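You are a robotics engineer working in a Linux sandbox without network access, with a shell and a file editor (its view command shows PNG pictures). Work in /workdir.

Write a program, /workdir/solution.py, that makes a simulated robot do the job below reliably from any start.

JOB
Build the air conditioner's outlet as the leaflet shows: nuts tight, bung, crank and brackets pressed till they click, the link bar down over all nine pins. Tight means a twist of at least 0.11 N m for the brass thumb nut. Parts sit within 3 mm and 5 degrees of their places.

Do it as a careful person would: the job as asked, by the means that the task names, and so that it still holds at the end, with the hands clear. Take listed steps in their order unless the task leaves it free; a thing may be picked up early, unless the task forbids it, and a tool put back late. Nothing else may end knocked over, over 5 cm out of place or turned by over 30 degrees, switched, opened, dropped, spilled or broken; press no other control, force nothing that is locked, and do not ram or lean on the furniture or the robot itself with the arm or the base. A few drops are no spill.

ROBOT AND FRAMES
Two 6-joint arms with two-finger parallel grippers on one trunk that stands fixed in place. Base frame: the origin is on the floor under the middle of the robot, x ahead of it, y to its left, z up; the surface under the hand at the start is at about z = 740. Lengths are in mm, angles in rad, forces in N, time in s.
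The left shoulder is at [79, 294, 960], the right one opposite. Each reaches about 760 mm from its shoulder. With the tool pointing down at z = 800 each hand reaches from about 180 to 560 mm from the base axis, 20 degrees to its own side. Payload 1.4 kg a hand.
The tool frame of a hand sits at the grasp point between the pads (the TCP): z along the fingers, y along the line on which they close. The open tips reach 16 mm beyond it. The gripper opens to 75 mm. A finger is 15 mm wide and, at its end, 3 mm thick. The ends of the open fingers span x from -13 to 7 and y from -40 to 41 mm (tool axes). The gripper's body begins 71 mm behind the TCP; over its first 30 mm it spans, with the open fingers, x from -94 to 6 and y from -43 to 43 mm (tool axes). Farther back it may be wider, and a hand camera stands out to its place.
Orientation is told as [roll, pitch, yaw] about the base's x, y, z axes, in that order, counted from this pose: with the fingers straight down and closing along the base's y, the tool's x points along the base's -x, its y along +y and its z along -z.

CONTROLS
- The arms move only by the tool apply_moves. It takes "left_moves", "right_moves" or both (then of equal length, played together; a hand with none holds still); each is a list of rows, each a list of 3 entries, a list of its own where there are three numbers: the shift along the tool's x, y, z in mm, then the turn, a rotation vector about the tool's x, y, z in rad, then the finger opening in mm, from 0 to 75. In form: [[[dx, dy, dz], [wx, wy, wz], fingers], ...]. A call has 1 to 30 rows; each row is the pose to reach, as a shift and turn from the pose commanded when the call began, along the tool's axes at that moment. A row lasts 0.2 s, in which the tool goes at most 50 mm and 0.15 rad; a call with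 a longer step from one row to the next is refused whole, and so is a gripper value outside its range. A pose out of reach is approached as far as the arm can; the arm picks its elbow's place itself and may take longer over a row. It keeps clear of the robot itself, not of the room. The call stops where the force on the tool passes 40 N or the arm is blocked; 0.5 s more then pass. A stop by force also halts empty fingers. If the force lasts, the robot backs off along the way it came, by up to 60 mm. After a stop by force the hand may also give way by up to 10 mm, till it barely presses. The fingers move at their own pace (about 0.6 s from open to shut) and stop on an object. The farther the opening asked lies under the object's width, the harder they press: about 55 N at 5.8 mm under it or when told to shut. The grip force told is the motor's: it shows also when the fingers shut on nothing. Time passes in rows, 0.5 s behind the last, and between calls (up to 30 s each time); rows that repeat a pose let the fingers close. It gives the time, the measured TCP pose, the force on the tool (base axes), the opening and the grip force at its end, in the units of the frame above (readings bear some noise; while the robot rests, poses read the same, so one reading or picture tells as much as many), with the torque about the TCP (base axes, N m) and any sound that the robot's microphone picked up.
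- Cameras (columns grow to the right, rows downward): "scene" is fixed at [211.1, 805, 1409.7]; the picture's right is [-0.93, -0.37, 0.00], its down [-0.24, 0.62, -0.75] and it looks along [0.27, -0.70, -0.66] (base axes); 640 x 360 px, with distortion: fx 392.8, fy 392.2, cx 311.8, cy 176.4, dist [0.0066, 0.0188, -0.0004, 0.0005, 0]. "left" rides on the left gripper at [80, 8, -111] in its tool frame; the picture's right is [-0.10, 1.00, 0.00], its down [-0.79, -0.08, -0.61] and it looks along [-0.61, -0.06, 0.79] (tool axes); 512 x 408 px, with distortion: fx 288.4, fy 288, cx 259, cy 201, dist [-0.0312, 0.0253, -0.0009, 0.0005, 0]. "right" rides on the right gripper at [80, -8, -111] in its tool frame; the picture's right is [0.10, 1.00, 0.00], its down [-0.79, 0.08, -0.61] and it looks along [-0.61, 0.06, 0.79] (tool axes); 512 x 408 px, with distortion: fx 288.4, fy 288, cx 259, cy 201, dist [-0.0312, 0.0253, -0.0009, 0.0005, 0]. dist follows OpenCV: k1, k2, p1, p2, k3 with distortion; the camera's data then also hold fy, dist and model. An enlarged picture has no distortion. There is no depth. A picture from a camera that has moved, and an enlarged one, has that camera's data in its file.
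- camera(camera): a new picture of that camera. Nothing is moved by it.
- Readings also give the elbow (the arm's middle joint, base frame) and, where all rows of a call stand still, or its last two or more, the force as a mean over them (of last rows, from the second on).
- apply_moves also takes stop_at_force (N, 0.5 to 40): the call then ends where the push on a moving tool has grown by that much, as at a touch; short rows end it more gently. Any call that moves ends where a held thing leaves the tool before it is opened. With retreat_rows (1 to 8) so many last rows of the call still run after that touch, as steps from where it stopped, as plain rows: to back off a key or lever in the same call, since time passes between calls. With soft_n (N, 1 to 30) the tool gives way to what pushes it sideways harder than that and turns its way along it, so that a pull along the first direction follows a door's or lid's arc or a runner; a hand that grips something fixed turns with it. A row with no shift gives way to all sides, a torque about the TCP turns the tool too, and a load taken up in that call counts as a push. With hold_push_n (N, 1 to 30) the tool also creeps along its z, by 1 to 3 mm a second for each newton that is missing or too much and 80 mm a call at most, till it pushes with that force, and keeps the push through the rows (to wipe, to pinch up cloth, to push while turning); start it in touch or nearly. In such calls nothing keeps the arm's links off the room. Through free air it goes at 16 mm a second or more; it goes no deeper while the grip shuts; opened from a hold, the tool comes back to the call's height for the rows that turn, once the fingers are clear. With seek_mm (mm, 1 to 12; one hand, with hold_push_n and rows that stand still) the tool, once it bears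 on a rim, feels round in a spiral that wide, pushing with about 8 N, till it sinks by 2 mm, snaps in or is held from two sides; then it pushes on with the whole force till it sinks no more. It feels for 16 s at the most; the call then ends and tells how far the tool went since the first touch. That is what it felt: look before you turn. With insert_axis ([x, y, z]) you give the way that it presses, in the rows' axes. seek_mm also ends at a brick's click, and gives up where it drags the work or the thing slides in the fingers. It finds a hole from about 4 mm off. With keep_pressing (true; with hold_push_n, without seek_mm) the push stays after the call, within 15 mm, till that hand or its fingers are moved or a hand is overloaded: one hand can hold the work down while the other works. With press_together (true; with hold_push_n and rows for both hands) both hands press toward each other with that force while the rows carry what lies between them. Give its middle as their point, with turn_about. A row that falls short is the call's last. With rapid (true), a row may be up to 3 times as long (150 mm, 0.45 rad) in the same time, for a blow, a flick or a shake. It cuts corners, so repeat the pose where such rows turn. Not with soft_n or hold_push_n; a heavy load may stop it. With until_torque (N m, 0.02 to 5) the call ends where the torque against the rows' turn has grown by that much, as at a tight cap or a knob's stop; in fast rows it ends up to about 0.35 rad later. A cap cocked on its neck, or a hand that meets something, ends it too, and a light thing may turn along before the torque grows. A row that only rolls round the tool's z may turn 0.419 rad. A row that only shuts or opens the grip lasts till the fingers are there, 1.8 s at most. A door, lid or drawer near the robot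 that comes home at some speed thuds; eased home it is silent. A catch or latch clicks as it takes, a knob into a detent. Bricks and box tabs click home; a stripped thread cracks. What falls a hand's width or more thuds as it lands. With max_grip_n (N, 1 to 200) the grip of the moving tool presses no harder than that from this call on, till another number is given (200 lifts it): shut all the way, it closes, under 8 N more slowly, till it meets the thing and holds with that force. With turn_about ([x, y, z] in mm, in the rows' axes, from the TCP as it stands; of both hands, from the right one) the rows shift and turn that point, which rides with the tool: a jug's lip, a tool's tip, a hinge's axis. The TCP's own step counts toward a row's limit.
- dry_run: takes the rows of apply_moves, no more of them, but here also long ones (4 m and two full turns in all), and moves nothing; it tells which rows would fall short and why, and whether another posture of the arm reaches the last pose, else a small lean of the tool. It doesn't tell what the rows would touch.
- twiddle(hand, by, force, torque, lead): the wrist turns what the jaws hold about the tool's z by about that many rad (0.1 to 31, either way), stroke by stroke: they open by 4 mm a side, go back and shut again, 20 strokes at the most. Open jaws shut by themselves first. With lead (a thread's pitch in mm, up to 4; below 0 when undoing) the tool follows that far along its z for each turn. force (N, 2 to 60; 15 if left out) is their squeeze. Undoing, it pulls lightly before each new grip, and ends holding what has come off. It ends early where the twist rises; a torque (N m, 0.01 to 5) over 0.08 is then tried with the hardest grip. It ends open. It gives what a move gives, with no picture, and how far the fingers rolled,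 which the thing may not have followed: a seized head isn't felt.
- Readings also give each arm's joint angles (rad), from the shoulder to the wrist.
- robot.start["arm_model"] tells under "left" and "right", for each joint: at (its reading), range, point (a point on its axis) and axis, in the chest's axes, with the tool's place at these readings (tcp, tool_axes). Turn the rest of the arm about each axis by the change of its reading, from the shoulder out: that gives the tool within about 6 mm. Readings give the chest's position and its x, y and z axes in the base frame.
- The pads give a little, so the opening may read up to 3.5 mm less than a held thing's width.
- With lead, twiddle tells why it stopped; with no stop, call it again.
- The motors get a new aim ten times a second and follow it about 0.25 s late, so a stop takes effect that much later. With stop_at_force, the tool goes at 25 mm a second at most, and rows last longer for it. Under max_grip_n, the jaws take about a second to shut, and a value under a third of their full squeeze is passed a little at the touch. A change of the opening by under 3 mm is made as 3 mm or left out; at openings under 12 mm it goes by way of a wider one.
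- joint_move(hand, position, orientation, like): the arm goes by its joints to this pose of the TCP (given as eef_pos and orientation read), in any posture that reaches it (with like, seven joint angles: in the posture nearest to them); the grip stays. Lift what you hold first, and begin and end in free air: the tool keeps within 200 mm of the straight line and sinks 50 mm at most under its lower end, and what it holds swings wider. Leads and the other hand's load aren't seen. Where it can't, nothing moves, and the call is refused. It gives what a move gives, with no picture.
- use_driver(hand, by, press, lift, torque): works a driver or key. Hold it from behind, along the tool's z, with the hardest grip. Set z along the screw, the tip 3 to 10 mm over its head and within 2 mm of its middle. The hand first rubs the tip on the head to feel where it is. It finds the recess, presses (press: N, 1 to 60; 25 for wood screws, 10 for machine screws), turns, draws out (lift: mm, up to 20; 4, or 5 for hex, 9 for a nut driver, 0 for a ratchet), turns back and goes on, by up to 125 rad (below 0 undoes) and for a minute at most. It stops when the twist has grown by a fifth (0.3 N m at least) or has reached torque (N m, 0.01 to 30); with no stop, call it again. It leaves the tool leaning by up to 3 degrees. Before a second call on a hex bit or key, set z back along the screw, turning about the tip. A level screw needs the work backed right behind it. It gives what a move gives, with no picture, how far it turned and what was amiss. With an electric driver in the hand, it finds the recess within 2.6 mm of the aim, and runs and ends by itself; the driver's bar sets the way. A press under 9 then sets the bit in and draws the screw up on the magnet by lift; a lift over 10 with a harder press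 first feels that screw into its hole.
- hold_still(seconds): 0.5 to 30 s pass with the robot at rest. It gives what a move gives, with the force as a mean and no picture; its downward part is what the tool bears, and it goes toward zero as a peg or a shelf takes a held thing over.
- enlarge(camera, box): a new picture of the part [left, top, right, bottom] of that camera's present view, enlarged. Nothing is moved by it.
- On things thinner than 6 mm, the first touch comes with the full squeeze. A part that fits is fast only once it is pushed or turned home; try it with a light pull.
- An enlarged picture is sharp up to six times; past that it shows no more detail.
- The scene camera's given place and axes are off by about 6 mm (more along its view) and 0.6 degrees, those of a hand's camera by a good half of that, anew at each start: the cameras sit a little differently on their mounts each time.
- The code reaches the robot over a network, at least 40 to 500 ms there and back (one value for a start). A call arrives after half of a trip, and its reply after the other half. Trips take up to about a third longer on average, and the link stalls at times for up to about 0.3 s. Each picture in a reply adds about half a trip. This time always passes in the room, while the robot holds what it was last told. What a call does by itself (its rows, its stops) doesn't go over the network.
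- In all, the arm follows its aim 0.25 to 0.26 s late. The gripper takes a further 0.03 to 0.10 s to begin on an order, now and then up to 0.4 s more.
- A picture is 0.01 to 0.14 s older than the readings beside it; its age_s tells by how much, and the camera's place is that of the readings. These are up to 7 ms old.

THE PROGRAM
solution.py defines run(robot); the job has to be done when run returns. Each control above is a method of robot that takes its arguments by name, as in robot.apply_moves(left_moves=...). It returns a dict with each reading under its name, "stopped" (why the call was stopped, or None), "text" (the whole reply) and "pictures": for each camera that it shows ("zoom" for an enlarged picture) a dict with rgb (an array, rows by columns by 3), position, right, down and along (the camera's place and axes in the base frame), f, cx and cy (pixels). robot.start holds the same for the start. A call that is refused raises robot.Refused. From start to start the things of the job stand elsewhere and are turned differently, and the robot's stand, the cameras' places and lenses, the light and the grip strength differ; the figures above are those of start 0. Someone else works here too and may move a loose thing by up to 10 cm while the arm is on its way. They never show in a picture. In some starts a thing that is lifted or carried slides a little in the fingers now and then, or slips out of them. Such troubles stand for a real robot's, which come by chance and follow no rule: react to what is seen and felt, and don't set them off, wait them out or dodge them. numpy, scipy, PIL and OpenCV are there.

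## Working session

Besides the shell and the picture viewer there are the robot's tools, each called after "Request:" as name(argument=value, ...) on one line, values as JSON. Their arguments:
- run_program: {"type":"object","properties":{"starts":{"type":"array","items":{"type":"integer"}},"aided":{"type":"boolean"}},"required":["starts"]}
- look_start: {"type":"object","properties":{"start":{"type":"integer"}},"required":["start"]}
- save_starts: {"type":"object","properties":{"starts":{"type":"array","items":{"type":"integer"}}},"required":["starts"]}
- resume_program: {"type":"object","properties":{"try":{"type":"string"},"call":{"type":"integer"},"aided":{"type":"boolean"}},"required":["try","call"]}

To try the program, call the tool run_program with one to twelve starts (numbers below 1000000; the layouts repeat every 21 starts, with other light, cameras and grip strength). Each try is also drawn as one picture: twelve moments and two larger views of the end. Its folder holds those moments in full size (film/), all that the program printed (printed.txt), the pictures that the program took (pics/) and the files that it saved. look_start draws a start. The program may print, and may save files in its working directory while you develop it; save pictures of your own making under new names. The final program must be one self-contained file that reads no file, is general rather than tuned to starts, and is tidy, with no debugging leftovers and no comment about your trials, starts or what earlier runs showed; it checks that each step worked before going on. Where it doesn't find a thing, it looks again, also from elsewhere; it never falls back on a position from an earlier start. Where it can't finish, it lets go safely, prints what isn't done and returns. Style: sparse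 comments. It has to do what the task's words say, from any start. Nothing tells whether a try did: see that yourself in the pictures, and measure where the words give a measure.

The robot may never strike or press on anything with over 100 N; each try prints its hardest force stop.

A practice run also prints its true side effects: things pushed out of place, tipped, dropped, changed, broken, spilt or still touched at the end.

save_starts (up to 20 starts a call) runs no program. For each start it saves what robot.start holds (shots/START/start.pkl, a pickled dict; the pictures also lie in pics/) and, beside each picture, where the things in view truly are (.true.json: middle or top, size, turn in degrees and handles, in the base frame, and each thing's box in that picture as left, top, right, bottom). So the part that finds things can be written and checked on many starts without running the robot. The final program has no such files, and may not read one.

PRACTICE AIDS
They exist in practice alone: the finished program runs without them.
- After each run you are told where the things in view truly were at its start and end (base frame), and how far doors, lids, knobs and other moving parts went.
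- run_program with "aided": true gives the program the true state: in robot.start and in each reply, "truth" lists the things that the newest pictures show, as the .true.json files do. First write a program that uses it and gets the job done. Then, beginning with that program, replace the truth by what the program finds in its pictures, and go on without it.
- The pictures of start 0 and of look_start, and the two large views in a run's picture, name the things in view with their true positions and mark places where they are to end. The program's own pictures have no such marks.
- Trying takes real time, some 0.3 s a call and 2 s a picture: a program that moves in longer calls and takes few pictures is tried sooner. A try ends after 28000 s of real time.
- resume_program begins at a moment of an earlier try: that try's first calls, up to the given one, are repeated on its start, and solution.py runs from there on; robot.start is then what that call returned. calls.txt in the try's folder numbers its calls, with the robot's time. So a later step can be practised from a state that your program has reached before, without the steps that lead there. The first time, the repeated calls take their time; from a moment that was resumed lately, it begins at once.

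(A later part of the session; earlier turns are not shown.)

```bash
cd /workdir && cat src/parts.py src/belief.py
```

```text
# ---------------------------------------------------------------- what the things look like

ACROSS = rot_z(math.pi / 2) @ rot_x(math.pi / 2)
RAIL_Y, RAIL_TOP = 13.0, 15.0
VANE_X = [-185.0 + 40 * i for i in range(8)]
STUD_X = (132.0, 184.0)
MOTOR_X = 158.0
DRAIN = (-20.0, 42.0)
SOCKETS = ((-195.0, -39.0), (195.0, -39.0))
BAR_HOLES = [-171.5 + 40 * i for i in range(8)] + [171.5]
VANE_NESTS = [(x, y) for x in (-120, -40, 40, 120) for y in (-22, 22)]


def base_shape():
    solids = [block(-205, 205, -63, 63.3, 3.9, 4.2), block(-205, 111.9, 2, 24, 4.2, RAIL_TOP),
              block(-205, 111.7, 60.2, 63.35, 4.2, 22.4), rod(9.1, 4.2, 13.1, DRAIN)]
    holes = [level(circle(4.3, 16, (x, RAIL_Y)), RAIL_TOP) for x in VANE_X] + [level(circle(5.2, 20, DRAIN), 13.1)]
    for x, y in SOCKETS:
        solids.append(block(x - 9, x + 9, y - 15.9, y + 15.9, 4.2, 15, 2))
        holes.append(level(oblong(x - 4.3, x + 4.3, y - 10.3, y + 10.3), 15))
    for x in STUD_X:
        solids += [rod(5.9, 4.2, 22, (x, RAIL_Y)), turned([(2.55, 22), (2.55, 37), (2.0, 37.9)], (x, RAIL_Y))]
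    return Shape(solids, holes, 2.5)


def vane_shape():
    blade = np.array([[21.4, 12.2], [21.4, 55.7], [1.9, 55.7], [-22.8, 43.7], [-24.85, 39.5], [-24.85, 19.2],
                      [-19.9, 12.2]])
    return Shape([turned([(2.6, 0), (3.73, 1.3), (3.73, 10)]), rod(9, 10, 12), moved(ACROSS, slab(blade, -1.16, 1.16)),
                  rod(4.6, 51.7, 55.8, (0, 17)), turned([(2.18, 55.8), (2.18, 64.1), (0.5, 67)], (0, 17))], step=1.2)


def crank_shape():
    return Shape([rod(6.5, 0, 35), block(-4.7, 4.7, 0, 21.6, 29.2, 34.99, 4),
                  turned([(2.2, 35), (2.2, 43), (0.6, 46)], (0, 17))], step=1)


def bracket_shape():
    tenon = [level(oblong(-2.8, 2.8, -8.8, 8.8), 0), level(oblong(-4, 4, -10, 10), 1.6),
             level(oblong(-4, 4, -10, 10), 10.3)]
    return Shape([tenon, block(-5.9, 5.9, -15, 15, 10.3, 22.8), block(-5.9, 5.9, 5.4, 15, 22.8, 35),
                  block(-5.9, 5.9, -15, -5.4, 22.8, 35)], step=1)


def motor_shape():
    round_end, square_end = oblong(-33, 33, -6.9, 6.9, 6), oblong(-33, 33, -6.9, 6.9, 3)
    plate = np.vstack([round_end[:5], square_end[5:15], round_end[15:]])
    return Shape([rod(14.1, 0, 18.2), slab(plate, 18.2, 19.4), rod(4.4, 19.4, 20.5),
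                  turned([(2.5, 20.5), (2.5, 30.4), (1.9, 31)])],
                 [level(circle(3.3, 16, (x, 0)), 19.4) for x in (-26, 26)], step=1)


def bung_shape():
    return Shape([turned([(3.6, 0), (4.6, 1), (4.6, 6.9)]), turned([(8.5, 6.9), (8.5, 17), (7.5, 18)])], step=1)


def nut_shape():
    return Shape([rod(6.2, 0, 4.6), turned([(9.9, 4.6), (9.9, 13.2), (9.1, 14)])], [level(circle(2.8, 16), 14)], step=1)


def bar_shape():
    blocks = [block(x - 11.7, x + 11.7, -6.9, 6.9, 4.9, 10.6) for x in (-111.5, -31.5, 48.5)]
    return Shape([block(-180, 180, -7, 7, 0, 4.9, 3.5)] + blocks,
                 [level(circle(2.93, 16, (x, 0)), 4.9) for x in BAR_HOLES])


def louvre_shape():
    y = np.linspace(1, -1, 9)
    section = np.vstack([np.column_stack([21 * y, 1.1 + 7.5 * (1 - y * y)]), [[-21, 0], [21, 0]]])
    return Shape([moved(ACROSS, slab(section, -186, 186)), block(186, 203, -5, 5, 0, 6), block(-203, -186, -5, 5, 0, 6)])


def rack_shape():
    return Shape([block(-150, 150, -62, 62, 0, 7.5)] + [block(x - 2.5, x + 2.5, -60, 60, 7.5, 18) for x in (-120, 120)],
                 step=4)


def vane_block_shape():
    return Shape([block(-150, 150, -45, 45, 0, 15)], [level(circle(4.4, 16, p), 15) for p in VANE_NESTS], step=3)


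def parts_block_shape():
    holes = [circle(5.5, 16, (-115, 25)), circle(14.6, 24, (46, 0))]
    holes += [oblong(104.5, 125.5, y - 4.5, y + 4.5) for y in (-25, 25)]
    return Shape([block(-150, 150, -51.5, 51.5, 0, 15), rod(2.3, 15, 25, (-115, -25))],
                 [level(h, 15) for h in holes], step=3)


def finger_solids(opening):
    """Each finger as tip, middle and root, in the tool's axes."""
    solids = []
    for side in (1, -1):
        def ring(z, x0, x1, y0, y1):
            return level(oblong(x0, x1, *sorted(side * (opening / 2 + 0.14 + y) for y in (y0, y1))), z)
        knee, middle = ring(-11.4, -26.2, 6.8, 0, 7.5), ring(-33, -49.1, 7.3, 2.6, 16)
        solids += [[knee, ring(15, -6.3, 7, 0, 2.7), ring(16, -3.1, 5.6, 0, 2.4)], [middle, knee],
                   [ring(-54, -84, 7.5, 4, 25), middle]]
    return solids


def gripper_solids(opening):
    reach = max(opening / 2 + 28, 44)
    return finger_solids(opening) + [block(-96, 8, -reach, reach, -72, -52), block(-96, 8, -46, 46, -92, -72)]


def leaflet_shape():
    return Shape([moved(rot_x(-29 * DEG), block(-210, 210, 0, 1, 0, 297))], step=8)


MAT, DARK, PALE, WOOD, BRASS, ORANGE, RED, BLUE = range(1, 9)


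class Kind:
    """A sort of thing. ups are the directions in it that can point up when it is at rest, turn is the
    angle after which it looks the same (0: round), and blur and scale_blur tell how far one
    picture's fit may be off (mm and degrees; share of the distance)."""

    def __init__(self, name, shape, colour, count=1, ups=((0, 0, 1),), turn=360, dark=0,
                 blur=(0.1, 0.1, 0.1, 0.7, 0.7, 0.5), scale_blur=0.006):
        self.name, self.shape, self.colour, self.count, self.turn = name, shape, colour, count, turn
        self.blur, self.scale_blur, self.dark = vec(*blur), scale_blur, dark
        self.low, self.high = shape.corners.min(0), shape.corners.max(0)
        self.middle, self.radius = (self.low + self.high) / 2, np.linalg.norm(self.high - self.low) / 2
        self.rests = []
        for up in ups:
            R = pose(R=Rotation.align_vectors([UP], [unit(vec(*up))])[0].as_matrix())
            self.rests.append(shift(*-apply(R, self.middle)[:2], -apply(R, shape.corners)[:, 2].min()) @ R)


LARGE = dict(blur=(0.12, 0.12, 0.12, 0.06, 0.06, 0.03), scale_blur=0.001)
LONG = dict(blur=(0.1, 0.1, 0.1, 0.15, 0.15, 0.03), scale_blur=0.001)
ROUGH = dict(blur=(0.5, 0.5, 0.5, 0.2, 0.2, 0.2))
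ANY_WAY = ((0, 0, 1), (1, 0, 0), (0, 0, -1))
BASE = Kind('base', base_shape(), PALE, **LARGE)
LEAFLET = Kind('leaflet', leaflet_shape(), PALE, blur=(3, 3, 3, 1, 1, 1), scale_blur=0.02)
RACK = Kind('rack', rack_shape(), WOOD, turn=180, **ROUGH)
VANE_BLOCK = Kind('vane block', vane_block_shape(), WOOD, turn=180, blur=(0.2, 0.2, 0.2, 0.1, 0.1, 0.1), scale_blur=0.003)
PARTS_BLOCK = Kind('parts block', parts_block_shape(), WOOD, **ROUGH)
BAR = Kind('link bar', bar_shape(), BLUE, **LONG)
LOUVRE = Kind('louvre', louvre_shape(), PALE, turn=180, **LONG)
BUNG = Kind('bung', bung_shape(), RED, ups=ANY_WAY, turn=0)
MOTOR = Kind('motor', motor_shape(), PALE)
NUT = Kind('nut', nut_shape(), BRASS, 2, ANY_WAY, turn=0)
CRANK = Kind('crank', crank_shape(), ORANGE,
             ups=[(0, 0, 1)] + [(math.sin(a * DEG), math.cos(a * DEG), 0) for a in (96, -96, 60, -60, 30, -30, 0)])
VANE = Kind('vane', vane_shape(), DARK, 8, ((0, 0, 1), (1, -0.05, 0.12), (-1, -0.05, 0.12)), dark=1)
BRACKET = Kind('bracket', bracket_shape(), PALE, 2, ANY_WAY + ((0, 1, 0),), turn=180)
SMALL = (BUNG, NUT, CRANK, BRACKET, MOTOR, VANE)
KINDS = SMALL + (BASE, LEAFLET, RACK, VANE_BLOCK, PARTS_BLOCK, BAR, LOUVRE)
HOLLOWS = {VANE_BLOCK: [(x, y, 6, 5.0) for x, y in VANE_NESTS],
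           PARTS_BLOCK: [(-115, 25, 7, 8.0), (46, 0, 15, 4.0), (115, 25, 10, 4.7), (115, -25, 10, 4.7)]}


class Thing:
    def __init__(self, kind, T=None):
        self.kind, self.T, self.held, self.seat = kind, T, False, None

    def middle(self):
        return apply(self.T, self.kind.middle)


# ---------------------------------------------------------------- where the hands and things truly are

LINK_MASS = (1.0, 1.0, 0.4, 0.35, 0.9)
LINK_CENTRE = ((0, 0, 132), (-50, 0, 120), (0, 0, 60), (0, 0, 20), (15, 0, 70))
JOINT_AXIS = (2, 1, 1, 1, 0, 2)


def joint_lines(hand, q):
    F = frames(hand, q)
    return F, np.array([f[:3, 3] for f in F[:6]]), np.array([f[:3, k] for f, k in zip(F, JOINT_AXIS)])


def weight_torque(hand, q):
    F, points, axes = joint_lines(hand, q)
    torque = np.zeros(6)
    for i, (mass, centre) in enumerate(zip(LINK_MASS, LINK_CENTRE)):
        arm = apply(F[i + 1], centre) - points[:i + 2]
        torque[:i + 2] += 9.81e-3 * mass * (arm[:, 0] * axes[:i + 2, 1] - arm[:, 1] * axes[:i + 2, 0])
    return torque


def about(point, x):
    """A small motion x, given in the room's axes about point."""
    return pose(point) @ exp(x) @ pose(-point)


def carried(R, origin, p):
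    """How p moves with a small motion that is given in the axes R about origin."""
    return np.block([[R, np.cross(R.T, p - origin).T], [np.zeros((3, 3)), R]])


class Belief:
    """One Kalman filter over the joints' errors, the camera mounts and the poses of the things.

    A joint's error is an offset, a sag under weight, a once-a-turn ripple and a local rest that
    fades as the arm moves on; the arm's foot may be off as well."""

    SIZE = 42
    LOCAL, ROOT, MOUNT = slice(24, 30), slice(30, 36), slice(36, 42)
    LOCAL_SPREAD = vec(0.07, 0.07, 0.09, 0.15, 0.15, 0.15) * DEG
    MEAN = np.concatenate([vec(0, 0.4, -0.3, 1, 0, 0) * DEG, vec(0, 0.02, 0.1, 0.3, 0.75, 0.2) * DEG, np.zeros(18),
                           vec(0, 0, 0.5, 0, -0.65, 0) * MM_DEG, np.zeros(6)])
    SPREAD = np.concatenate([vec(0.35, 0.2, 0.2, 2, 1.3, 2.3) * DEG, vec(0, 0.02, 0.03, 0.08, 0.2, 0.8) * DEG,
                             np.full(12, 0.12 * DEG), LOCAL_SPREAD, vec(12, 10, 2, 0.15, 0.15, 0.3) * MM_DEG,
                             vec(2.5, 2.5, 2.5, 0.3, 0.3, 0.3) * MM_DEG])

    def __init__(self, start):
        self.told = {hand: inv(read_pose(hand, start)) @ camera_pose(start['pictures'][hand]) for hand in SIDE}
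        self.first = {hand: i * self.SIZE for i, hand in enumerate(SIDE)}
        self.x = np.tile(self.MEAN, 2)
        self.P = np.diag(np.tile(self.SPREAD, 2) ** 2)
        self.q = {hand: read_joints(hand, start) for hand in SIDE}
        self.things = []
        for hand, q in self.q.items():
            T = forward(hand, q)
            J = self.hand_motion(hand, q, T[:3, 3])[:3]
            J[:, self.part(hand, self.MOUNT)] = 0
            S, noise = J @ self.P @ J.T, np.eye(3) * 4.0 ** 2
            self.learn(J, S + noise, T[:3, 3] - (T @ self.error(hand, q))[:3, 3], 0)

    def part(self, hand, which=slice(0, SIZE)):
        return slice(self.first[hand] + which.start, self.first[hand] + which.stop)

    def fade(self, hand, q):
        return math.exp(-np.linalg.norm(q - self.q[hand]) / 0.6)

    def terms(self, hand, q):
        return np.array([np.ones(6), weight_torque(hand, q), np.sin(q), np.cos(q), np.full(6, self.fade(hand, q))])

    def error(self, hand, q):
        """The true tool pose in the axes of the pose that is read."""
        x = self.x[self.part(hand)]
        dq = (self.terms(hand, q) * x[:30].reshape(5, 6)).sum(0)
        return inv(forward(hand, q)) @ about(root(hand), x[self.ROOT]) @ forward(hand, q + dq)

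    def mount(self, hand):
        return exp(self.x[self.part(hand, self.MOUNT)]) @ self.told[hand]

    def camera(self, view):
        return view.read @ self.error(view.hand, view.q) @ self.mount(view.hand)

    def move_to(self, hand, q):
        keep = self.fade(hand, q) * 0.98
        k = self.part(hand, self.LOCAL)
        self.x[k] *= keep
        self.P[k] *= keep
        self.P[:, k] *= keep
        self.P[k, k] += np.diag(self.LOCAL_SPREAD ** 2) * (1 - keep ** 2)
        self.q[hand] = q

    def slot(self, thing):
        i = 2 * self.SIZE + 6 * self.things.index(thing)
        return slice(i, i + 6)

    def put(self, thing, T, spread):
        """Forgets what was known of the thing's pose."""
        if thing not in self.things:
            self.things.append(thing)
            self.P = np.pad(self.P, (0, 6))
        k = self.slot(thing)
        self.P[k] = 0
        self.P[:, k] = 0
        thing.T = T
        self.loosen(thing, spread)

    def loosen(self, thing, spread, origin=None):
        k = self.slot(thing)
        J = np.eye(6) if origin is None else carried(np.eye(3), origin, thing.T[:3, 3])
        self.P[k, k] += J @ np.diag((np.asarray(spread) * MM_DEG) ** 2) @ J.T

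    def reframe(self, thing, hand, q, tool, taken):
        """A held thing's pose is kept in the tool's axes, any other in the room's."""
        self.move_to(hand, q)
        world = thing.T if taken else tool @ thing.T
        J = self.hand_motion(hand, q, world[:3, 3])
        J[:, self.part(hand, self.MOUNT)] = 0
        k, R = self.slot(thing), np.kron(np.eye(2), tool[:3, :3])
        F = np.eye(len(self.P))
        F[k] = R.T @ (F[k] - J) if taken else R @ F[k] + J
        self.P = F @ self.P @ F.T
        thing.T, thing.held = (inv(tool) @ world if taken else world), taken

    def hand_motion(self, hand, q, p):
        """How a point p that rides with the camera moves as each unknown changes."""
        F, points, axes = joint_lines(hand, q)
        joint = np.vstack([np.cross(axes, p - points).T, axes.T])
        J = np.zeros((6, len(self.P)))
        J[:, self.part(hand)] = np.hstack([joint * t for t in self.terms(hand, q)] +
                                          [carried(np.eye(3), root(hand), p), carried(F[6][:3, :3], F[6][:3, 3], p)])
        return J

    def learn(self, J, S, motion, cov):
        K = self.P @ J.T @ np.linalg.inv(S)
        step = K @ motion
        self.P -= K @ (S - cov) @ K.T
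        self.P = (self.P + self.P.T) / 2
        self.x += step[:len(self.x)]
        for thing in self.things:
            thing.T = about(thing.T[:3, 3], step[self.slot(thing)]) @ thing.T

    def match(self, view, thing, screens=()):
        """Fits the thing in the picture; the result goes to accept if it is good."""
        if thing.held:
            view.T = self.mount(view.hand)
            J = np.zeros((6, len(self.P)))
            J[:, self.part(view.hand, self.MOUNT)] = -carried(np.eye(3), np.zeros(3), thing.T[:3, 3])
        else:
            view.T = self.camera(view)
            J = -self.hand_motion(view.hand, view.q, thing.T[:3, 3])
        J[:, self.slot(thing)] = np.eye(6)
        ray = thing.T[:3, 3] - view.T[:3, 3]
        S = J @ self.P @ J.T + np.diag((thing.kind.blur * MM_DEG) ** 2)
        S[:3, :3] += np.outer(ray, ray) * thing.kind.scale_blur ** 2
        pivot = pose(R=thing.T[:3, :3].T)
        found = locate(thing.kind.shape, view, thing.T, S, pivot, dark=thing.kind.dark, screens=screens)
        found.update = J, S, log(inv(thing.T @ pivot) @ found.T @ pivot), found.cov
        view.T = self.camera(view)
        return found

    def accept(self, view, found):
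        self.learn(*found.update)
        view.T = self.camera(view)

    def match_fingers(self, hand, views):
        """Finds the camera's true mount from the fingers in its pictures."""
        J = np.zeros((6, len(self.P)))
        J[:, self.part(hand, self.MOUNT)] = -np.eye(6)
        for view in views:
            tips = Shape([s for s in finger_solids(view.opening) if s[0][0, 2] > -40], step=1.5)
            tips.keep((tips.points[:, 2] > -28) & (np.abs(tips.points[:, 2] + 11.4) > 0.05))
            view.T = self.mount(hand)
            view.blocked[:] = False
            S = J @ self.P @ J.T + np.diag((0.08 * MM_DEG) ** 2)
            found = locate(tips, view, np.eye(4), S, np.eye(4), dark=1, outline=True)
            if found.score < 0.5:
                return False
            self.learn(J, S, log(found.T), found.cov)
        return True
```

```bash
cd /workdir && cat src/arm.py src/scene.py
```

```text
# ---------------------------------------------------------------- one arm

class Arm:
    """Moves one hand to true poses and takes its pictures."""

    def __init__(self, robot, hand, belief):
        self.robot, self.hand, self.belief = robot, hand, belief
        self.note(robot.start)
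        self.sent = self.read
        self.opening = 75.0
        self.held = None
        self.grasp = None

    def note(self, reply):
        self.reply = reply
        self.read = read_pose(self.hand, reply)
        self.q = read_joints(self.hand, reply)
        self.width = reply[self.hand + '_opening']
        self.force = np.array(reply.get(self.hand + '_mean force', reply[self.hand + '_force']), float)

    def pose(self):
        return self.read @ self.belief.error(self.hand, self.q)

    def aim(self, T):
        """The pose to command so that the hand truly comes to T."""
        q = self.q
        for _ in range(4):
            R = T @ inv(self.belief.error(self.hand, q))
            q = joints(self.hand, R, stretch=True)
        return R

    def play(self, poses, opening=None, **how):
        if opening is not None:
            self.opening = float(min(max(opening, 0), 75))
        for i in range(0, len(poses), 30):
            steps = [log(inv(self.sent) @ T) for T in poses[i:i + 30]]
            for a, b in zip(steps, steps[1:]):
                turn = np.linalg.norm(b[3:])
                if turn > 2 and a[3:] @ b[3:] < 0:
                    b[3:] *= 1 - 2 * math.pi / turn
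            rows = [[s[:3].tolist(), s[3:].tolist(), self.opening] for s in steps]
            self.note(self.robot.apply_moves(**{self.hand + '_moves': rows}, **how))
            self.sent = poses[i:i + 30][-1]
            if self.reply['stopped'] or 'hold_push_n' in how or 'soft_n' in how:
                self.sent = self.read
                return not self.reply['stopped']
        return True

    def stir(self, T, rows):
        """Rows that barely move: the motors close in on their aim only while it changes."""
        return [raised(T, 0.1 * (i % 2)) for i in range(rows, 0, -1)][1:] + [T] if rows else []

    def line(self, T, step=25.0, stir=0, opening=None, **how):
        A, B = self.sent, self.aim(T)
        d = log(inv(A) @ B)
        n = int(max(np.linalg.norm(d[:3]) / step, np.linalg.norm(d[3:]) / min(0.13, step / 150))) + 1
        return self.play([A @ exp(d * (i + 1) / n) for i in range(n)] + self.stir(B, stir), opening, **how)

    def swing(self, qs, stir=0, opening=None):
        """Goes by the joints through the postures qs."""
        poses, qa = [], joints(self.hand, self.sent, stretch=True)
        for qb in qs:
            far, turn = np.max([gap(forward(self.hand, qa + (qb - qa) * t), forward(self.hand, qa + (qb - qa) * (t + 0.1)))
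                                for t in np.arange(10) / 10], 0)
            n = int(max(far / 4.0, turn / 0.0135)) + 1
            poses += [forward(self.hand, qa + (qb - qa) * (i + 1) / n) for i in range(n)]
            qa = qb
        return self.play(poses + self.stir(poses[-1], stir), opening)

    def fingers(self, opening, rows=1, **how):
        return self.play([self.sent] * rows, opening, **how)

    def look(self, points=None, most=5.0):
        """A picture; with points, one enlarged as far as they all stay in it."""
        zoom = 1.0
        if points is not None:
            local = apply(inv(self.pose() @ self.belief.mount(self.hand)), points)
            uv = np.clip(local[:, :2] / np.maximum(local[:, 2:], 20) * self.lens[0] + self.lens[1], 0, self.lens[2])
            zoom = min(most, (self.lens[2] / (np.ptp(uv, axis=0) + 1)).min())
        if zoom < 1.25:
            picture = self.robot.camera(camera=self.hand)['pictures'][self.hand]
        else:
            half = self.lens[2] / 2 / zoom
            middle = np.clip((uv.min(0) + uv.max(0)) / 2, half, self.lens[2] - half)
            box = np.concatenate([middle - half, middle + half]).tolist()
            picture = self.robot.enlarge(camera=self.hand, box=box)['pictures']['zoom']
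        view = View(picture, self.belief.mount(self.hand))
        view.hand, view.q, view.opening = self.hand, self.q, self.width
        view.read = self.read = camera_pose(picture) @ inv(self.belief.told[self.hand])
        view.blocked = silhouette(gripper_solids(self.width), view, np.eye(4), 2 + zoom)
        self.belief.move_to(self.hand, self.q)
        view.T = self.belief.camera(view)
        return view

    @property
    def lens(self):
        picture = self.robot.start['pictures'][self.hand]
        return picture['f'], vec(picture['cx'], picture['cy']), vec(*picture['rgb'].shape[1::-1])


# ---------------------------------------------------------------- finding things

GRID_X, GRID_Y, CELL = np.arange(60, 1000, 4.0), np.arange(-720, 800, 4.0), 4.0
AT_REST = (6, 6, 0.4, 0.4, 0.4, 4)


def colours(view, white):
    hue, sat, val = cv2.split(cv2.cvtColor((view.img / white).astype(np.float32), cv2.COLOR_RGB2HSV))
    hue = (hue + 30) % 360 - 30
    out = np.zeros(hue.shape, np.uint8)
    out[(sat < 0.1) | (sat < 0.25) & (hue > 15) & (hue < 105)] = PALE
    out[(hue >= 105) & (hue < 180) & (sat >= 0.1) & (sat < 0.4)] = MAT
    out[(val < 0.3) & (out != MAT) | (val < 0.23)] = DARK
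    out[(hue > 17) & (hue < 40) & (sat > 0.3) & (val > 0.2)] = WOOD
    for colour, lo, hi, least in ((BRASS, 34, 60, 0.6), (ORANGE, 15, 34, 0.65), (RED, -15, 15, 0.5), (BLUE, 200, 230, 0.45)):
        out[(hue >= lo) & (hue < hi) & (sat > least) & (val > 0.08)] = colour
    return out


def plan_view(views, masks, z):
    """For each cell of the plane at height z, the share of the pictures whose mask covers it."""
    pts = np.stack(np.meshgrid(GRID_X, GRID_Y, [z], indexing='ij'), -1)[:, :, 0]
    share, weight = np.zeros((2,) + pts.shape[:2], np.float32)
    for view, mask in zip(views, masks):
        local = apply(inv(view.T), pts)
        uv = view.pixels(local)
        w = view.free(uv) * (local[..., 2] > 30) * (100 / np.linalg.norm(local, axis=2)) ** 3
        share += w * sample(mask.astype(np.float32), uv)
        weight += w
    return share / (weight + 1e-5)


def oblongs(share, length, width, most):
    """Places and headings at which an oblong of that size stands out."""
    n = int(math.hypot(length, width) / 2 / CELL) + 7
    x, y = np.meshgrid(*[np.arange(-n, n + 1) * CELL] * 2, indexing='ij')
    yaws = np.arange(0, math.pi, min(5 * DEG, width / length))
    worth = []
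    for a in yaws:
        out = np.maximum(np.abs(x * math.cos(a) + y * math.sin(a)) - length / 2,
                         np.abs(y * math.cos(a) - x * math.sin(a)) - width / 2)
        inside, ring = out < 0, (out > 4) & (out < 22)
        worth.append(cv2.filter2D(share, -1, inside / inside.sum() - ring / ring.sum(), borderType=cv2.BORDER_CONSTANT))
    which, worth = np.argmax(worth, 0), np.max(worth, 0)
    peaks = np.argwhere((worth == cv2.dilate(worth, disc(12))) & (worth > 0.25))
    peaks = sorted(map(tuple, peaks), key=lambda p: -worth[p])[:most]
    return [shift(GRID_X[i], GRID_Y[j]) @ rot_z(yaws[which[i, j]]) for i, j in peaks]


def level_pivot(kind, T):
    return pose(kind.middle, T[:3, :3].T)


class Scene:
    """What lies where, as far as the pictures have shown it."""

    def __init__(self, belief):
        self.belief, self.things, self.white, self.base = belief, [], {}, None
        self.bare = np.zeros((len(GRID_X), len(GRID_Y)), bool)

    def all(self, kind):
        return [t for t in self.things if t.kind is kind]

    def loose(self, kind):
        return [t for t in self.all(kind) if t.seat is None and not t.held]

    def standing(self, but=None):
        for thing in self.things:
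            if thing.seat is not None and thing is not but:
                thing.T = self.base.T @ thing.seat
        return [t for t in self.things if not t.held and t is not but]

    def paint(self, view):
        if view.colours is None:
            white = self.white.get(view.hand)
            view.colours = colours(view, np.percentile(view.img[~view.blocked], 93, axis=0) if white is None else white)
        return view.colours

    def screens(self, view, thing, T):
        """The other things that may hide some of this one."""
        found = []
        tool = view.T @ inv(self.belief.mount(view.hand))
        ray = apply(T, thing.kind.middle) - view.T[:3, 3]
        for other in self.standing(thing) + [t for t in [view.load] if t and t is not thing]:
            To = tool @ other.T if other.held else other.T
            d = apply(To, other.kind.middle) - view.T[:3, 3]
            beside = np.linalg.norm(d - ray * np.clip(d @ ray / (ray @ ray), 0, 1))
            if beside < other.kind.radius + thing.kind.radius and other.kind is not LEAFLET:
                found.append((other.kind.shape, To))
        return found

    def see(self, view, thing, least=0.55):
        """Refines the thing's pose on this picture, if it shows there about as expected."""
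        view.T = self.belief.camera(view)
        found = self.belief.match(view, thing, () if thing.held else self.screens(view, thing, thing.T))
        found.good = found.score >= least and found.amount > 8
        if found.good:
            self.belief.accept(view, found)
        return found

    def find_large(self, kind, views, least=0.6):
        old = self.all(kind)
        thing = old[0] if old else Thing(kind)
        masks = []
        for view in views:
            view.T = self.belief.camera(view)
            mask = self.paint(view) == kind.colour
            for other in self.standing(thing):
                if other.kind.colour == kind.colour and other.kind is not LEAFLET:
                    mask &= ~silhouette(other.kind.shape.solids, view, other.T, 3)
            masks.append(mask)
        rest = TABLE + (self.support(kind) or 0.0)
        length, width = (420, 130) if kind is LEAFLET else (kind.high - kind.low)[:2]
        share = plan_view(views, masks, rest + (0 if kind is LEAFLET else min(kind.high[2], 15) / 2))
        if kind is LEAFLET:
            share = cv2.morphologyEx(share, cv2.MORPH_CLOSE, disc(4))
        best = None
        for place in oblongs(share, length, width, 3):
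            for flip in range(360 // kind.turn % 2 + 1):
                T = raised(place, rest) @ rot_z(flip * math.pi) @ shift(y=-width / 2 * (kind is LEAFLET))
                spread = (20, 20, 1.5, 0.5, 0.5, 4) if kind is not LEAFLET else (25, 25, 2, 2, 2, 4)
                trial, candidate = copy.deepcopy(self.belief, {id(k): k for k in KINDS}), Thing(kind)
                trial.put(candidate, T, spread)
                shown = sorted(views, key=lambda v: -silhouette(kind.shape.solids, v, T)[~v.blocked].sum())[:2]
                agree = amount = 0.0
                for view in shown:
                    found = trial.match(view, candidate, self.screens(view, thing, T))
                    agree, amount = agree + found.score * found.amount, amount + found.amount
                    if found.score > 0.5:
                        trial.accept(view, found)
                score = agree / (amount + 10)
                if score > (best[0] if best else least):
                    best = score, candidate.T
        if best is None:
            return None
        self.belief.put(thing, *self.settled(kind, best[1], rest))
        if not old:
            self.things.append(thing)
        thing.score = best[0]
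        return thing

    def support(self, kind):
        return 18.0 if kind in (BAR, LOUVRE) else 0.0

    def settled(self, kind, T, rest):
        if kind is LEAFLET:
            return T, (10, 10, 2, 2, 2, 2)
        return shift(T[0, 3], T[1, 3], rest) @ rot_z(heading(T)), (10, 10, 0.2, 0.05, 0.05, 2)

    def floors(self, p):
        """The heights that a part near p may rest at, each with the height of the surface around it."""
        found, covered = [], False
        for thing in self.standing():
            if thing.kind in (BASE, RACK, VANE_BLOCK, PARTS_BLOCK):
                x, y, _ = apply(inv(thing.T), p)
                far = np.vstack(thing.kind.shape.solids[0]).max(0)
                inside = min(far[0] - abs(x), far[1] - abs(y))
                covered |= inside > 15
                if inside > -15:
                    found.append((TABLE + far[2], TABLE + far[2]))
                    found += [(TABLE + z, TABLE + far[2]) for hx, hy, r, z in HOLLOWS.get(thing.kind, ())
                              if math.hypot(x - hx, y - hy) < r + 14]
        return found + [(TABLE, TABLE)] * (not covered)

    def blobs(self, view, colour, but=None):
        """Patches of that colour, of a part's size, that no known thing accounts for."""
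        paint = self.paint(view)
        mask = (paint == colour) & ~view.blocked
        for other in self.standing(but):
            if other.kind.colour == colour:
                mask &= ~silhouette(other.kind.shape.solids, view, other.T, 1 + view.f[0] / 180)
        mask = cv2.morphologyEx(mask.astype(np.uint8), cv2.MORPH_CLOSE, disc(view.f[0] / 280))
        n, index, stats, middles = cv2.connectedComponentsWithStats(mask)
        found = []
        for i in np.flatnonzero(stats[1:, 4] > 20) + 1:
            p = view.on_plane(middles[i], TABLE + (35 if colour == DARK else 10))
            mm = apply(inv(view.T), p)[2] / view.f[0]
            if mm * view.f[0] < 650 and 70 < stats[i, 4] * mm * mm < 3500 and stats[i, 2:4].max() * mm < 100:
                patch = index == i
                around = (cv2.dilate(patch.astype(np.uint8), disc(2 + 4 / mm)) > 0) & ~patch
                if np.isin(paint[around], (MAT, WOOD) + (PALE,) * (colour != PALE)).mean() > 0.35:
                    found.append((p, mm, patch, middles[i]))
        return found

    def identify(self, view, kind, blob, thing=None):
        """The pose of such a part that best explains the patch."""
        p, mm, patch, middle = blob
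        cut, uv = view.window(middle, 1.5 * kind.radius / mm, 56)
        target, known = sample(patch.astype(np.float32), uv) > 0.5, view.free(uv, 0)

        def centre(mask):
            return np.argwhere(mask).mean(0)[::-1] if mask.any() else vec(28, 28)

        def overlap(T, floor):
            mask = silhouette(kind.shape.solids, cut, T, floor=floor) & known
            return (mask & target).sum() / max((mask | target).sum(), 1), centre(mask)

        aim, guesses = centre(target), []
        for rest in kind.rests:
            upright = abs(rest[2, 2]) > 0.99
            z = apply(rest, kind.middle)[2]
            for floor, surface in self.floors(view.on_plane(middle, TABLE + 8 + z)):
                for yaw in range(0, (kind.turn or 1) if upright else 360, 20):
                    T = shift(*view.on_plane(middle, floor + z)[:2], floor) @ rot_z(yaw * DEG) @ rest
                    T = pose(cut.on_plane(aim, floor + z) - cut.on_plane(overlap(T, surface)[1], floor + z)) @ T
                    guesses.append((overlap(T, surface)[0], T, surface))
        guesses.sort(key=lambda g: -g[0])
        best, tried = None, []
        screens = self.screens(view, thing or Thing(kind), guesses[0][1])
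        for share, T, surface in guesses:
            if share < max(0.4, guesses[0][0] - 0.2) or len(tried) == 8:
                break
            if any(np.abs(T[:3, 1:] - other[:3, 1:]).max(0) @ (1, 1, 0.1) < 0.55 for other in tried):
                continue
            tried.append(T)
            spread = vec(3, 3, 0.5, 1.5, 1.5, 10 if kind.turn or abs(T[2, 2]) < 0.9 else 0.1)
            reaches = [r for r in (14, 9, 6, 4) if r < 3.5 / mm] + [3, 2, 2]
            found = fit(kind.shape, [view], T, spread, level_pivot(kind, T), reaches, dark=kind.dark, screens=screens)
            found.share = overlap(found.T, surface)[0]
            found.worth = found.share + 0.6 * found.score
            if best is None or found.worth > best.worth:
                best = found
        return best

    def find_small(self, views, kinds=SMALL):
        """Adds the parts that are still missing."""
        for view in views:
            view.T = self.belief.camera(view)
        for colour in sorted({k.colour for k in kinds}):
            patches = [(view, blob) for view in views for blob in self.blobs(view, colour)]
            finds = []
            for view, blob in sorted(patches, key=lambda vb: vb[1][1]):
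                if any(f.worth > 1.25 and (silhouette(k.shape.solids, view, f.T) & blob[2]).sum() > 0.3 * blob[2].sum()
                       for k, f in finds):
                    continue
                finds += [(k, f) for k in kinds if k.colour == colour and len(self.all(k)) < k.count
                          for f in [self.identify(view, k, blob)] if f and f.worth > 0.9]
            for kind, found in sorted(finds, key=lambda kf: -kf[1].worth):
                p = apply(found.T, kind.middle)
                if len(self.all(kind)) < kind.count and all(np.linalg.norm((t.middle() - p)[:2]) > 22
                                                            for t in self.standing() if t.kind in SMALL):
                    self.things.append(Thing(kind, found.T))
                    self.things[-1].score = found.worth

    def study(self, views):
        """Makes what it can of a set of pictures."""
        for view in sorted(views, key=lambda v: -(self.paint(v) == PALE).sum() * 0):
            if self.base is None:
                self.base = self.find_large(BASE, [view], 0.7)
                if self.base:
                    self.see(view, self.base)
        if self.base is None:
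            return
        plates = {v: silhouette(BASE.shape.solids[:1], v, self.base.T) for v in views}
        for view in sorted(views, key=lambda v: -plates[v].sum()):
            view.T = self.belief.camera(view)
            plate = silhouette(BASE.shape.solids[:1], view, self.base.T) & ~view.blocked
            if plate.sum() > 2500 and self.see(view, self.base).good and view.hand not in self.white:
                plate = silhouette(BASE.shape.solids[:1], view, self.base.T) & ~view.blocked
                self.white[view.hand] = np.percentile(view.img[plate], 70, axis=0)
            view.colours = None
        for kind in (LOUVRE, BAR, VANE_BLOCK, PARTS_BLOCK, RACK, LEAFLET):
            if not self.all(kind) and self.find_large(kind, views, 0.4):
                for view in views:
                    self.see(view, self.all(kind)[0], 0.65)
        self.find_small(views)
        self.bare |= plan_view(views, [self.paint(v) == MAT for v in views], TABLE) > 0.6
```

```bash
cd /workdir && cat dev.py off.py t_scene.py truth.py build.sh; cat src/xs.py
```

```text
import pickle,sys,glob,json,os
from mont import mont
for _f in ['kin','see']+[m for m in ['parts','belief','scene','plan'] if os.path.exists(f'/workdir/src/{m}.py')]: exec(open(f'/workdir/src/{_f}.py').read())
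np.set_printoptions(precision=2,suppress=True,linewidth=170)
def campose(P): return pose(P['position'], Rotation.from_matrix(np.array([P['right'],P['down'],P['along']]).T).as_matrix())
def load(run):
    L=pickle.load(open(f'/workdir/runs/{run}/log.pkl','rb'))
    for e in L: e['view']=View(e['pic'],campose(e['pic']))
    return L
def draw(view,items,k=2,outline=False,gain=1.0,crop=None):
    im=view.raw[:,:,::-1]
    if gain!=1: im=(255*(im/255.)**(1/gain)).astype(np.uint8)
    im=cv2.resize(im,None,fx=k,fy=k,interpolation=cv2.INTER_CUBIC)
    for i,(s,T) in enumerate(items):
        _,uv,n,_,c=edge_points(s,view,T,outline)
        for p in uv: cv2.circle(im,tuple(np.round(((p+.5)*k-.5)*8).astype(int)),6,[(0,0,255),(0,255,0),(255,0,255),(0,255,255)][i%4],-1,cv2.LINE_AA,3)
    if crop is not None: im=im[int(crop[1]*k):int(crop[3]*k),int(crop[0]*k):int(crop[2]*k)]
    return im
def grid(view,box=None,k=3,step=10,gain=1.0):
    if box is None: box=(0,0,view.w,view.h)
    im=view.raw[box[1]:box[3],box[0]:box[2],::-1]
    if gain!=1: im=(255*(im/255.)**(1/gain)).astype(np.uint8)
    im=cv2.resize(im,None,fx=k,fy=k,interpolation=cv2.INTER_CUBIC)
    for x in range(-(-box[0]//step)*step,box[2],step):
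        for y in range(-(-box[1]//step)*step,box[3],step):
            p=(int((x-box[0]+.5)*k),int((y-box[1]+.5)*k)); big=x%(5*step)==0 and y%(5*step)==0
            cv2.circle(im,p,2 if big else 1,(0,0,255),-1)
            if big: cv2.putText(im,f'{x},{y}',(p[0]+3,p[1]-3),0,0.4,(0,255,255),1)
    return im
def ortho(view,T,x0,x1,y0,y1,k=4,step=10,gain=1.0):
    xs,ys=np.meshgrid(np.arange(x0,x1,1/k),np.arange(y1,y0,-1/k))
    im=sample(view.raw,view.project(apply(T,np.stack([xs,ys,0*xs],-1))))[:,:,::-1].copy()
    if gain!=1: im=(255*(im/255.)**(1/gain)).astype(np.uint8)
    for x in range(-(-x0//step)*step,x1,step):
        for y in range(-(-y0//step)*step,y1,step):
            p=(int((x-x0)*k),int((y1-y)*k)); big=x%(5*step)==0 and y%(5*step)==0
            cv2.circle(im,p,2 if big else 1,(0,0,255),-1)
            if big: cv2.putText(im,f'{x},{y}',(p[0]+3,p[1]-3),0,0.4,(0,200,255),1)
    return im
def gripmask(L):
    for h in SIDE:
        V=[e for e in L if e['hand']==h and e['pic'].get('dist') is not None]
        if not V: continue
        a=np.array([e['view'].img.max(2) for e in V]); m=(np.percentile(a,85,axis=0)<85).astype(np.uint8)
        m=cv2.morphologyEx(m,cv2.MORPH_OPEN,np.ones((3,3))); m=cv2.morphologyEx(m,cv2.MORPH_CLOSE,np.ones((9,9)))
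        m=cv2.dilate(m,np.ones((9,9))); v0=V[0]['view']
        for e in L:
            if e['hand']!=h: continue
            v=e['view']; uv=np.stack(np.meshgrid(np.arange(v.w),np.arange(v.h)),-1)
            v.blocked=sample(m*255,(uv-v.c)/v.f*v0.f+v0.c)>100
def refine(make,par,groups,free=None,reaches=(6,4,3,2,2),dark=0,outline=False,sig=2.0,verbose=True,psig=None,tone=None):
    """groups: list of [views, T]; refines the shape's numbers and all T together"""
    free=list(par) if free is None else free; p0=dict(par); par=dict(par); m=len(free)
    for reach in reaches:
        S=make(**par); dP=[]
        for n in free:
            E=make(**{**par,n:par[n]+1e-3}).edges
            dP.append((E[S.of,:3]+S.at[:,None]*(E[S.of,3:6]-E[S.of,:3])-S.points)/1e-3)
        dP=np.stack(dP,2); N=m+6*len(groups); rows=[]
        for gi,(views,T) in enumerate(groups):
            for v in views:
                k,uv,n,ln,c=edge_points(S,v,T,outline)
                if not len(k): continue
                d,g=edge_search(v.img if tone is None else tone(v),uv,n,reach,np.where(S.rim[k],1 if dark<=0 else -1,dark*c))
                C=inv(v.T)@T; X=apply(C,S.points[k]); a=n*v.f/X[:,2:]
                a=np.column_stack([a,-(a*X[:,:2]).sum(1)/X[:,2]])@C[:3,:3]
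                rows.append((gi,np.column_stack([np.einsum('ij,ijk->ik',a,dP[k]),a,np.cross(S.points[k],a)]),d,np.minimum(ln/6,1)*g*g/(g*g+9)))
        x=np.zeros(N); ps=vec(10,10,10,.1,.1,.1) if psig is None else np.array(psig)
        for spread in (.6*reach,.4*reach,.3*reach,.3*reach):
            H=np.diag(np.r_[np.full(m,1/sig**2),np.tile(1/ps**2,len(groups))]); b=np.zeros(N); b[:m]=[(p0[n]-par[n])/sig**2 for n in free]; rs=[]
            for gi,J,d,w0 in rows:
                ix=np.r_[:m,m+6*gi:m+6*gi+6]; r=d-J@x[ix]; w=w0/(1+(r/spread)**2)**2/max(spread,.7)**2
                H[np.ix_(ix,ix)]+=J.T@(J*w[:,None]); b[ix]+=J.T@(w*d); rs.append(np.abs(r)[w0>.1*w0.max()])
            x=np.linalg.solve(H,b)
        for i,n in enumerate(free): par[n]+=x[i]
        for gi,g in enumerate(groups): g[1]=g[1]@exp(x[m+6*gi:m+6*gi+6])
    sd=np.sqrt(np.diag(np.linalg.inv(H)))
    if verbose: print('med res %.2f'%np.median(np.concatenate(rs)),' '.join(f'{n}={par[n]:.2f}({sd[i]:.2f})' for i,n in enumerate(free)))
    return par
from dev import *
from truth import things
import time
def prep(run):
    L=load(run); told={}
    for e in L:
        h=e['hand']; v=e['view']; v.hand=h
        if h not in told: told[h]=inv(read_pose(h,e['read']))@campose(e['pic'])
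        v.read=campose(e['pic'])@inv(told[h]); v.q=read_joints(h,e['read']); v.opening=e['read'][h+'_opening']
    return L
def startof(run): return pickle.load(open('/workdir/shots/%s/start.pkl'%run.split('start')[1],'rb'))
def block_view(B,v):
    v.T=B.mount(v.hand); v.blocked=silhouette(gripper_solids(v.opening),v,np.eye(4),3)
def calibrated(run):
    L=prep(run); B=Belief(startof(run))
    for h in SIDE: B.match_fingers(h,[e['view'] for e in L if e['hand']==h and e['name'] in('g75','gz75','gz20')])
    tr=[t for t in L[0]['truth'] if t['name']=='air outlet base'][0]; base=Thing(BASE); B.put(base,pose(tr['centre'][:2]+[740])@rot_z(tr['yaw']*DEG),(1,1,.2,.05,.05,1))
    V=[e['view'] for e in L if e['name'] in('base','survey')]
    for v in V:
        block_view(B,v); B.move_to(v.hand,v.q); f=B.match(v,base)
        if f.amount>10 and f.score>.5: B.accept(v,f)
    for v in V: v.T=B.camera(v)
    return B,base,V,L
def mosaic(V,z=745,x0=150,x1=850,y0=-560,y1=640,k=1):
    ys,xs=np.meshgrid(np.arange(y1,y0,-1/k),np.arange(x1,x0,-1/k)); P=np.stack([xs,ys,0*xs+z],-1)
    best=np.zeros(xs.shape); im=np.zeros(xs.shape+(3,),np.uint8)
    for v in V:
        uv=v.project(P); r=v.T[:3,3]-P; w=(r[...,2]/np.linalg.norm(r,axis=2))*v.free(uv)*(apply(inv(v.T),P)[...,2]>30)
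        m=w>best; im[m]=sample(v.raw,uv)[m]; best=np.maximum(best,w)
    return im[:,:,::-1].copy()
if __name__=='__main__':
    mont([mosaic(calibrated(r)[2]) for r in sys.argv[1:]],1,'v/a.png')
def pic(run,name):
    P=json.load(open(f'/workdir/runs/{run}/pics/{name}.json')); P['rgb']=cv2.imread(f'/workdir/runs/{run}/pics/{name}.png')[:,:,::-1]; return P
def runof(s): return f'008_start{s}' if s<10 else f'016_start{s}'
from off import *
NAME={'air outlet base':BASE,'vane':VANE,'swing motor':MOTOR,'link bar':BAR,'louvre':LOUVRE,'drain bung':BUNG,'brass thumb nut':NUT,'louvre bracket':BRACKET,'crank':CRANK}
def survey(s):
    run=runof(s); L=prep(run); B=Belief(startof(run))
    for h in SIDE: B.match_fingers(h,[e['view'] for e in L if e['hand']==h and e['name'] in('g75','gz75')])
    V=[e['view'] for e in L if e['name'] in('base','survey')]
    for v in V: block_view(B,v); v.T=B.camera(v)
    S=Scene(B); S.study(V); return S,V
def overlay(S,V):
    im=mosaic(V)
    for t in S.things:
        for r in t.kind.shape.solids:
            p=apply(t.T,np.vstack(r)); cv2.polylines(im,[cv2.convexHull(np.int32(np.column_stack([640-p[:,1],850-p[:,0]])))],True,(0,0,255),1)
    return im
def one(s):
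    t0=time.time(); S,V=survey(s); out=[]
    if S.base is None: return f'{s} no base'
    th=things(s); tb=[t for t in th if t['name']=='air outlet base'][0]; off=np.array(tb['centre'])-S.base.middle(); off[2]=0
    for k in KINDS:
        if len(S.all(k))<k.count: out.append(f'MISSING {k.name} {k.count-len(S.all(k))}')
    for t in th:
        k=NAME.get(t['name'])
        if k and S.all(k):
            m=min(S.all(k),key=lambda x:np.linalg.norm(x.middle()+off-t['centre'])); e=m.middle()+off-t['centre']; tilt=math.acos(min(1,m.T[2,2]))/DEG
            dy=wrap(heading(m.T)/DEG-t['yaw'],k.turn) if k.turn and t['tilt']<10 else 0
            if np.linalg.norm(e)>7 or abs(tilt-t['tilt'])>15 or abs(dy)>12: out.append(f"{k.name}@{t['centre']} e{e.round()} tilt {tilt:.0f} dy {dy:.0f} w{m.score:.2f}")
    pickle.dump([(t.kind.name,t.T) for t in S.things]+[('bare',S.bare)],open(f'v/scene{s}.pkl','wb')); cv2.imwrite(f'v/scene{s}.jpg',overlay(S,V))
    return f'{s} {time.time()-t0:.0f}s off {off[:2].round()} '+' '.join('%s%.2f'%(k.name[0]+k.name[-1],min(t.score for t in S.all(k))) for k in KINDS if S.all(k))+' | '+'; '.join(out)
if __name__=='__main__':
    from multiprocessing import Pool
    cv2.setNumThreads(1)
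    for r in Pool(2).imap(one,[int(a) for a in sys.argv[1:]] or range(20)): print(r,flush=True)
import json,glob,pickle,os
def things(s):
    d={}
    for f in sorted(glob.glob(f'/workdir/shots/{s}/pics/*.true.json')):
        for t in json.load(open(f))['things']: d[(t['name'],tuple(t['centre']))]=t
    for p in glob.glob(f'/workdir/runs/*_start{s}/log.pkl'):
        if '/008_' in p or '/016_' in p:
            for e in pickle.load(open(p,'rb')):
                for t in e.get('truth') or []: d[(t['name'],tuple(t['centre']))]=t
    return list(d.values())
if __name__=='__main__':
    for s in range(20):
        print(s,'; '.join(f"{t['name'].split()[-1]} {t['centre'][0]:.0f},{t['centre'][1]:.0f},{t['centre'][2]:.0f} y{t['yaw']:.0f} t{t['tilt']}" for t in sorted(things(s),key=lambda t:t['name']) if t['name'].split()[-1] in('base','bracket','bung','nut','motor','crank')))
#!/bin/bash
cd /workdir/src; cat $(for f in "$@"; do echo $f.py; done) > ../solution.py
import pickle
np.set_printoptions(precision=2,suppress=True,linewidth=170)
OUT=open('out.txt','w')
def say(*a): print(*a,file=OUT,flush=True)
def tool(p,yaw=0,pitch=0,roll=0): return pose(p)@rot_z(yaw*DEG)@rot_y(-pitch*DEG)@rot_x(roll*DEG)@DOWN
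NPIC=[0]
def snap(view,items,name):
    im=(255*(view.raw[:,:,::-1]/255.)**.75).astype(np.uint8); NPIC[0]+=1
    for i,(s,T) in enumerate(items):
        _,uv,n,_,c=edge_points(s,view,T)
        for p in uv[::2]: cv2.circle(im,tuple(np.round(p*8).astype(int)),5,[(0,0,255),(0,255,0),(255,0,255),(0,255,255)][i%4],-1,cv2.LINE_AA,3)
    cv2.putText(im,f'{NPIC[0]} {name}',(4,400),0,.5,(0,255,255),1); cv2.imwrite(f'v{NPIC[0]:03d}.jpg',im)
FLAT=(4,4,.3,.3,.3,4)
class Lab:
    def __init__(s,robot,base):
        s.r=robot; s.B=Belief(robot.start); s.A={h:Arm(robot,h,s.B) for h in SIDE}; s.base=Thing(BASE); s.seated=[]
        s.B.put(s.base,pose((base[0],base[1],740))@rot_z(base[2]*DEG),(2,2,.2,.05,.05,1))
        for h in sorted(SIDE,key=lambda h:abs(s.A[h].read[1,3])): s.park(s.A[h])
    def park(s,a): s.go(a,tool([250,420*SIDE[a.hand],980],30*SIDE[a.hand]))
    def go(s,a,T,stir=0,op=None):
        q=joints(a.hand,a.aim(T)); assert q is not None and slack(a.hand,a.aim(T))>0,('unreachable',T[:3,3],q); a.swing([q],stir,op)
    def calib(s,a):
        g=SIDE[a.hand]; s.go(a,tool([400,150*g,980],-10*g,10),2,75); v=a.look(); s.see(v,s.base)
        s.go(a,tool([420,100*g,900],-10*g,10),4); v=a.look(); V=[v]+[a.look(apply(a.pose(),[(0,38*k,4)]),4) for k in(-1,1)]
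        say('fingers',s.B.match_fingers(a.hand,V),s.B.x[s.B.part(a.hand,s.B.MOUNT)]/MM_DEG); s.see(a.look(),s.base)
    def screens(s,v,but=None):
        a=s.A[v.hand]; L=[(k.shape,s.base.T@T) for k,T in s.seated]
        if a.held: L.append((a.held.kind.shape,a.pose()@a.grasp))
        if but is not s.base: L.append((BASE.shape,s.base.T))
        return L
    def see(s,v,t,name=None,quiet=False):
        f=s.B.match(v,t,s.screens(v,t)); ok=f.score>.4 and f.amount>5
        if not ok or not(quiet or t is s.base): say('  see',t.kind.name,'%.2f/%d'%(f.score,f.amount),f.update[2]/MM_DEG)
        if ok: s.B.accept(v,f)
        if name: snap(v,[(t.kind.shape,t.T)],name)
        return ok
    def thing(s,kind,T): t=Thing(kind); s.B.put(t,T,FLAT if kind not in(BUNG,NUT) else FLAT[:5]+(.1,)); return t
    def box(s,t,T=None,m=10):
        c=apply(t.T if T is None else T,t.kind.shape.corners[::3]); return np.vstack([c+m*e for e in np.vstack([np.eye(3),-np.eye(3)])])
    def pick(s,a,t,G,width,centre,**how):
        "G: tool in the part's frame"
        s.go(a,raised(t.T@G@shift(z=-25),60),3,min(75,width+22)); s.see(a.look(s.box(t,m=20),3),t,'pre')
        a.line(t.T@G@shift(z=-28),10,6); s.see(a.look(s.box(t)),t)
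        a.line(t.T@G,4,10); s.see(a.look(s.box(t)),t,'at'); say('grasp err',log(inv(t.T@G)@a.pose())/MM_DEG)
        s.B.reframe(t,a.hand,a.q,a.pose(),True); a.fingers(0,4,**how); a.held=t; say('closed',a.width,a.reply[a.hand+'_grip_force'],s.extra(a))
        c=apply(t.T,centre); t.T=shift(y=-c[1])@t.T; s.B.loosen(t,(.3,.2,.3,1,2,1.5),c)
        a.line(raised(a.pose(),20),5); a.line(raised(a.pose(),45),15,2); s.inhand(a,None,None,'lifted')
    def inhand(s,a,v,sig,name=None):
        t=a.held; v=v or a.look(s.box(t,a.pose()@t.T,5))
        if sig: s.B.loosen(t,sig)
        f=s.B.match(v,t); say('  hand',t.kind.name,'%.2f/%d'%(f.score,f.amount),f.update[2]/MM_DEG)
        if f.score>.4: s.B.accept(v,f)
        a.grasp=t.T
        if name: snap(v,[(t.kind.shape,a.pose()@a.grasp),(BASE.shape,s.base.T)],name)
    def drop(s,a,op):
        t=a.held; s.B.reframe(t,a.hand,a.q,a.pose(),False); s.B.loosen(t,(1,1,2,2,2,2)); a.held=None; a.fingers(op,3); return t
    def target(s,a,seat,up,round_=False):
        T=raised(s.base.T@seat,up)
        if round_:
            d=inv(T)@a.pose()@a.grasp; T=T@rot_z(math.atan2(d[1,0]-d[0,1],d[0,0]+d[1,1]))
        return T@inv(a.grasp)
    def off(s,a,seat): return log(inv(s.base.T@seat)@a.pose()@a.grasp)/MM_DEG
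    def both(s,a,seat,name,sig=(.1,.1,.1,.2,.3,.2)):
        v=a.look(np.vstack([s.box(a.held,a.pose()@a.grasp,12),s.box(a.held,s.base.T@seat,12)]),3.5); s.see(v,s.base); s.inhand(a,v,sig,name); say(name,'off',s.off(a,seat),'F',a.force)
    def hover(s,a,seat,up,round_=False):
        s.go(a,raised(s.base.T@seat,up+45)@inv(a.grasp),3); s.B.loosen(s.base,(1,1,0,0,0,.3)); s.see(a.look(),s.base)
        a.line(s.target(a,seat,up+10,round_),8,6); s.see(a.look(),s.base); s.both(a,seat,'high')
        a.line(s.target(a,seat,up,round_),3,12); s.both(a,seat,'hover')
    def extra(s,a):
        t=a.reply['text'].split('\n'); return [l for l in t if not l.startswith(('left_','right_','chest','time','left joints','right joints'))]
    def check(s,a,kind,seat,name='check'):
        t=Thing(kind); s.B.put(t,s.base.T@seat,(2,2,3,2,2,.1 if kind in(BUNG,NUT) else 5)); s.B.loosen(s.base,(2,2,0,0,0,.5)); s.see(a.look(),s.base)
        v=a.look(s.box(t,m=15),4); s.see(v,s.base); s.see(v,t,name); say(name,log(inv(s.base.T@seat)@t.T)/MM_DEG,'base',s.base.T[:2,3],heading(s.base.T)/DEG); return t
```

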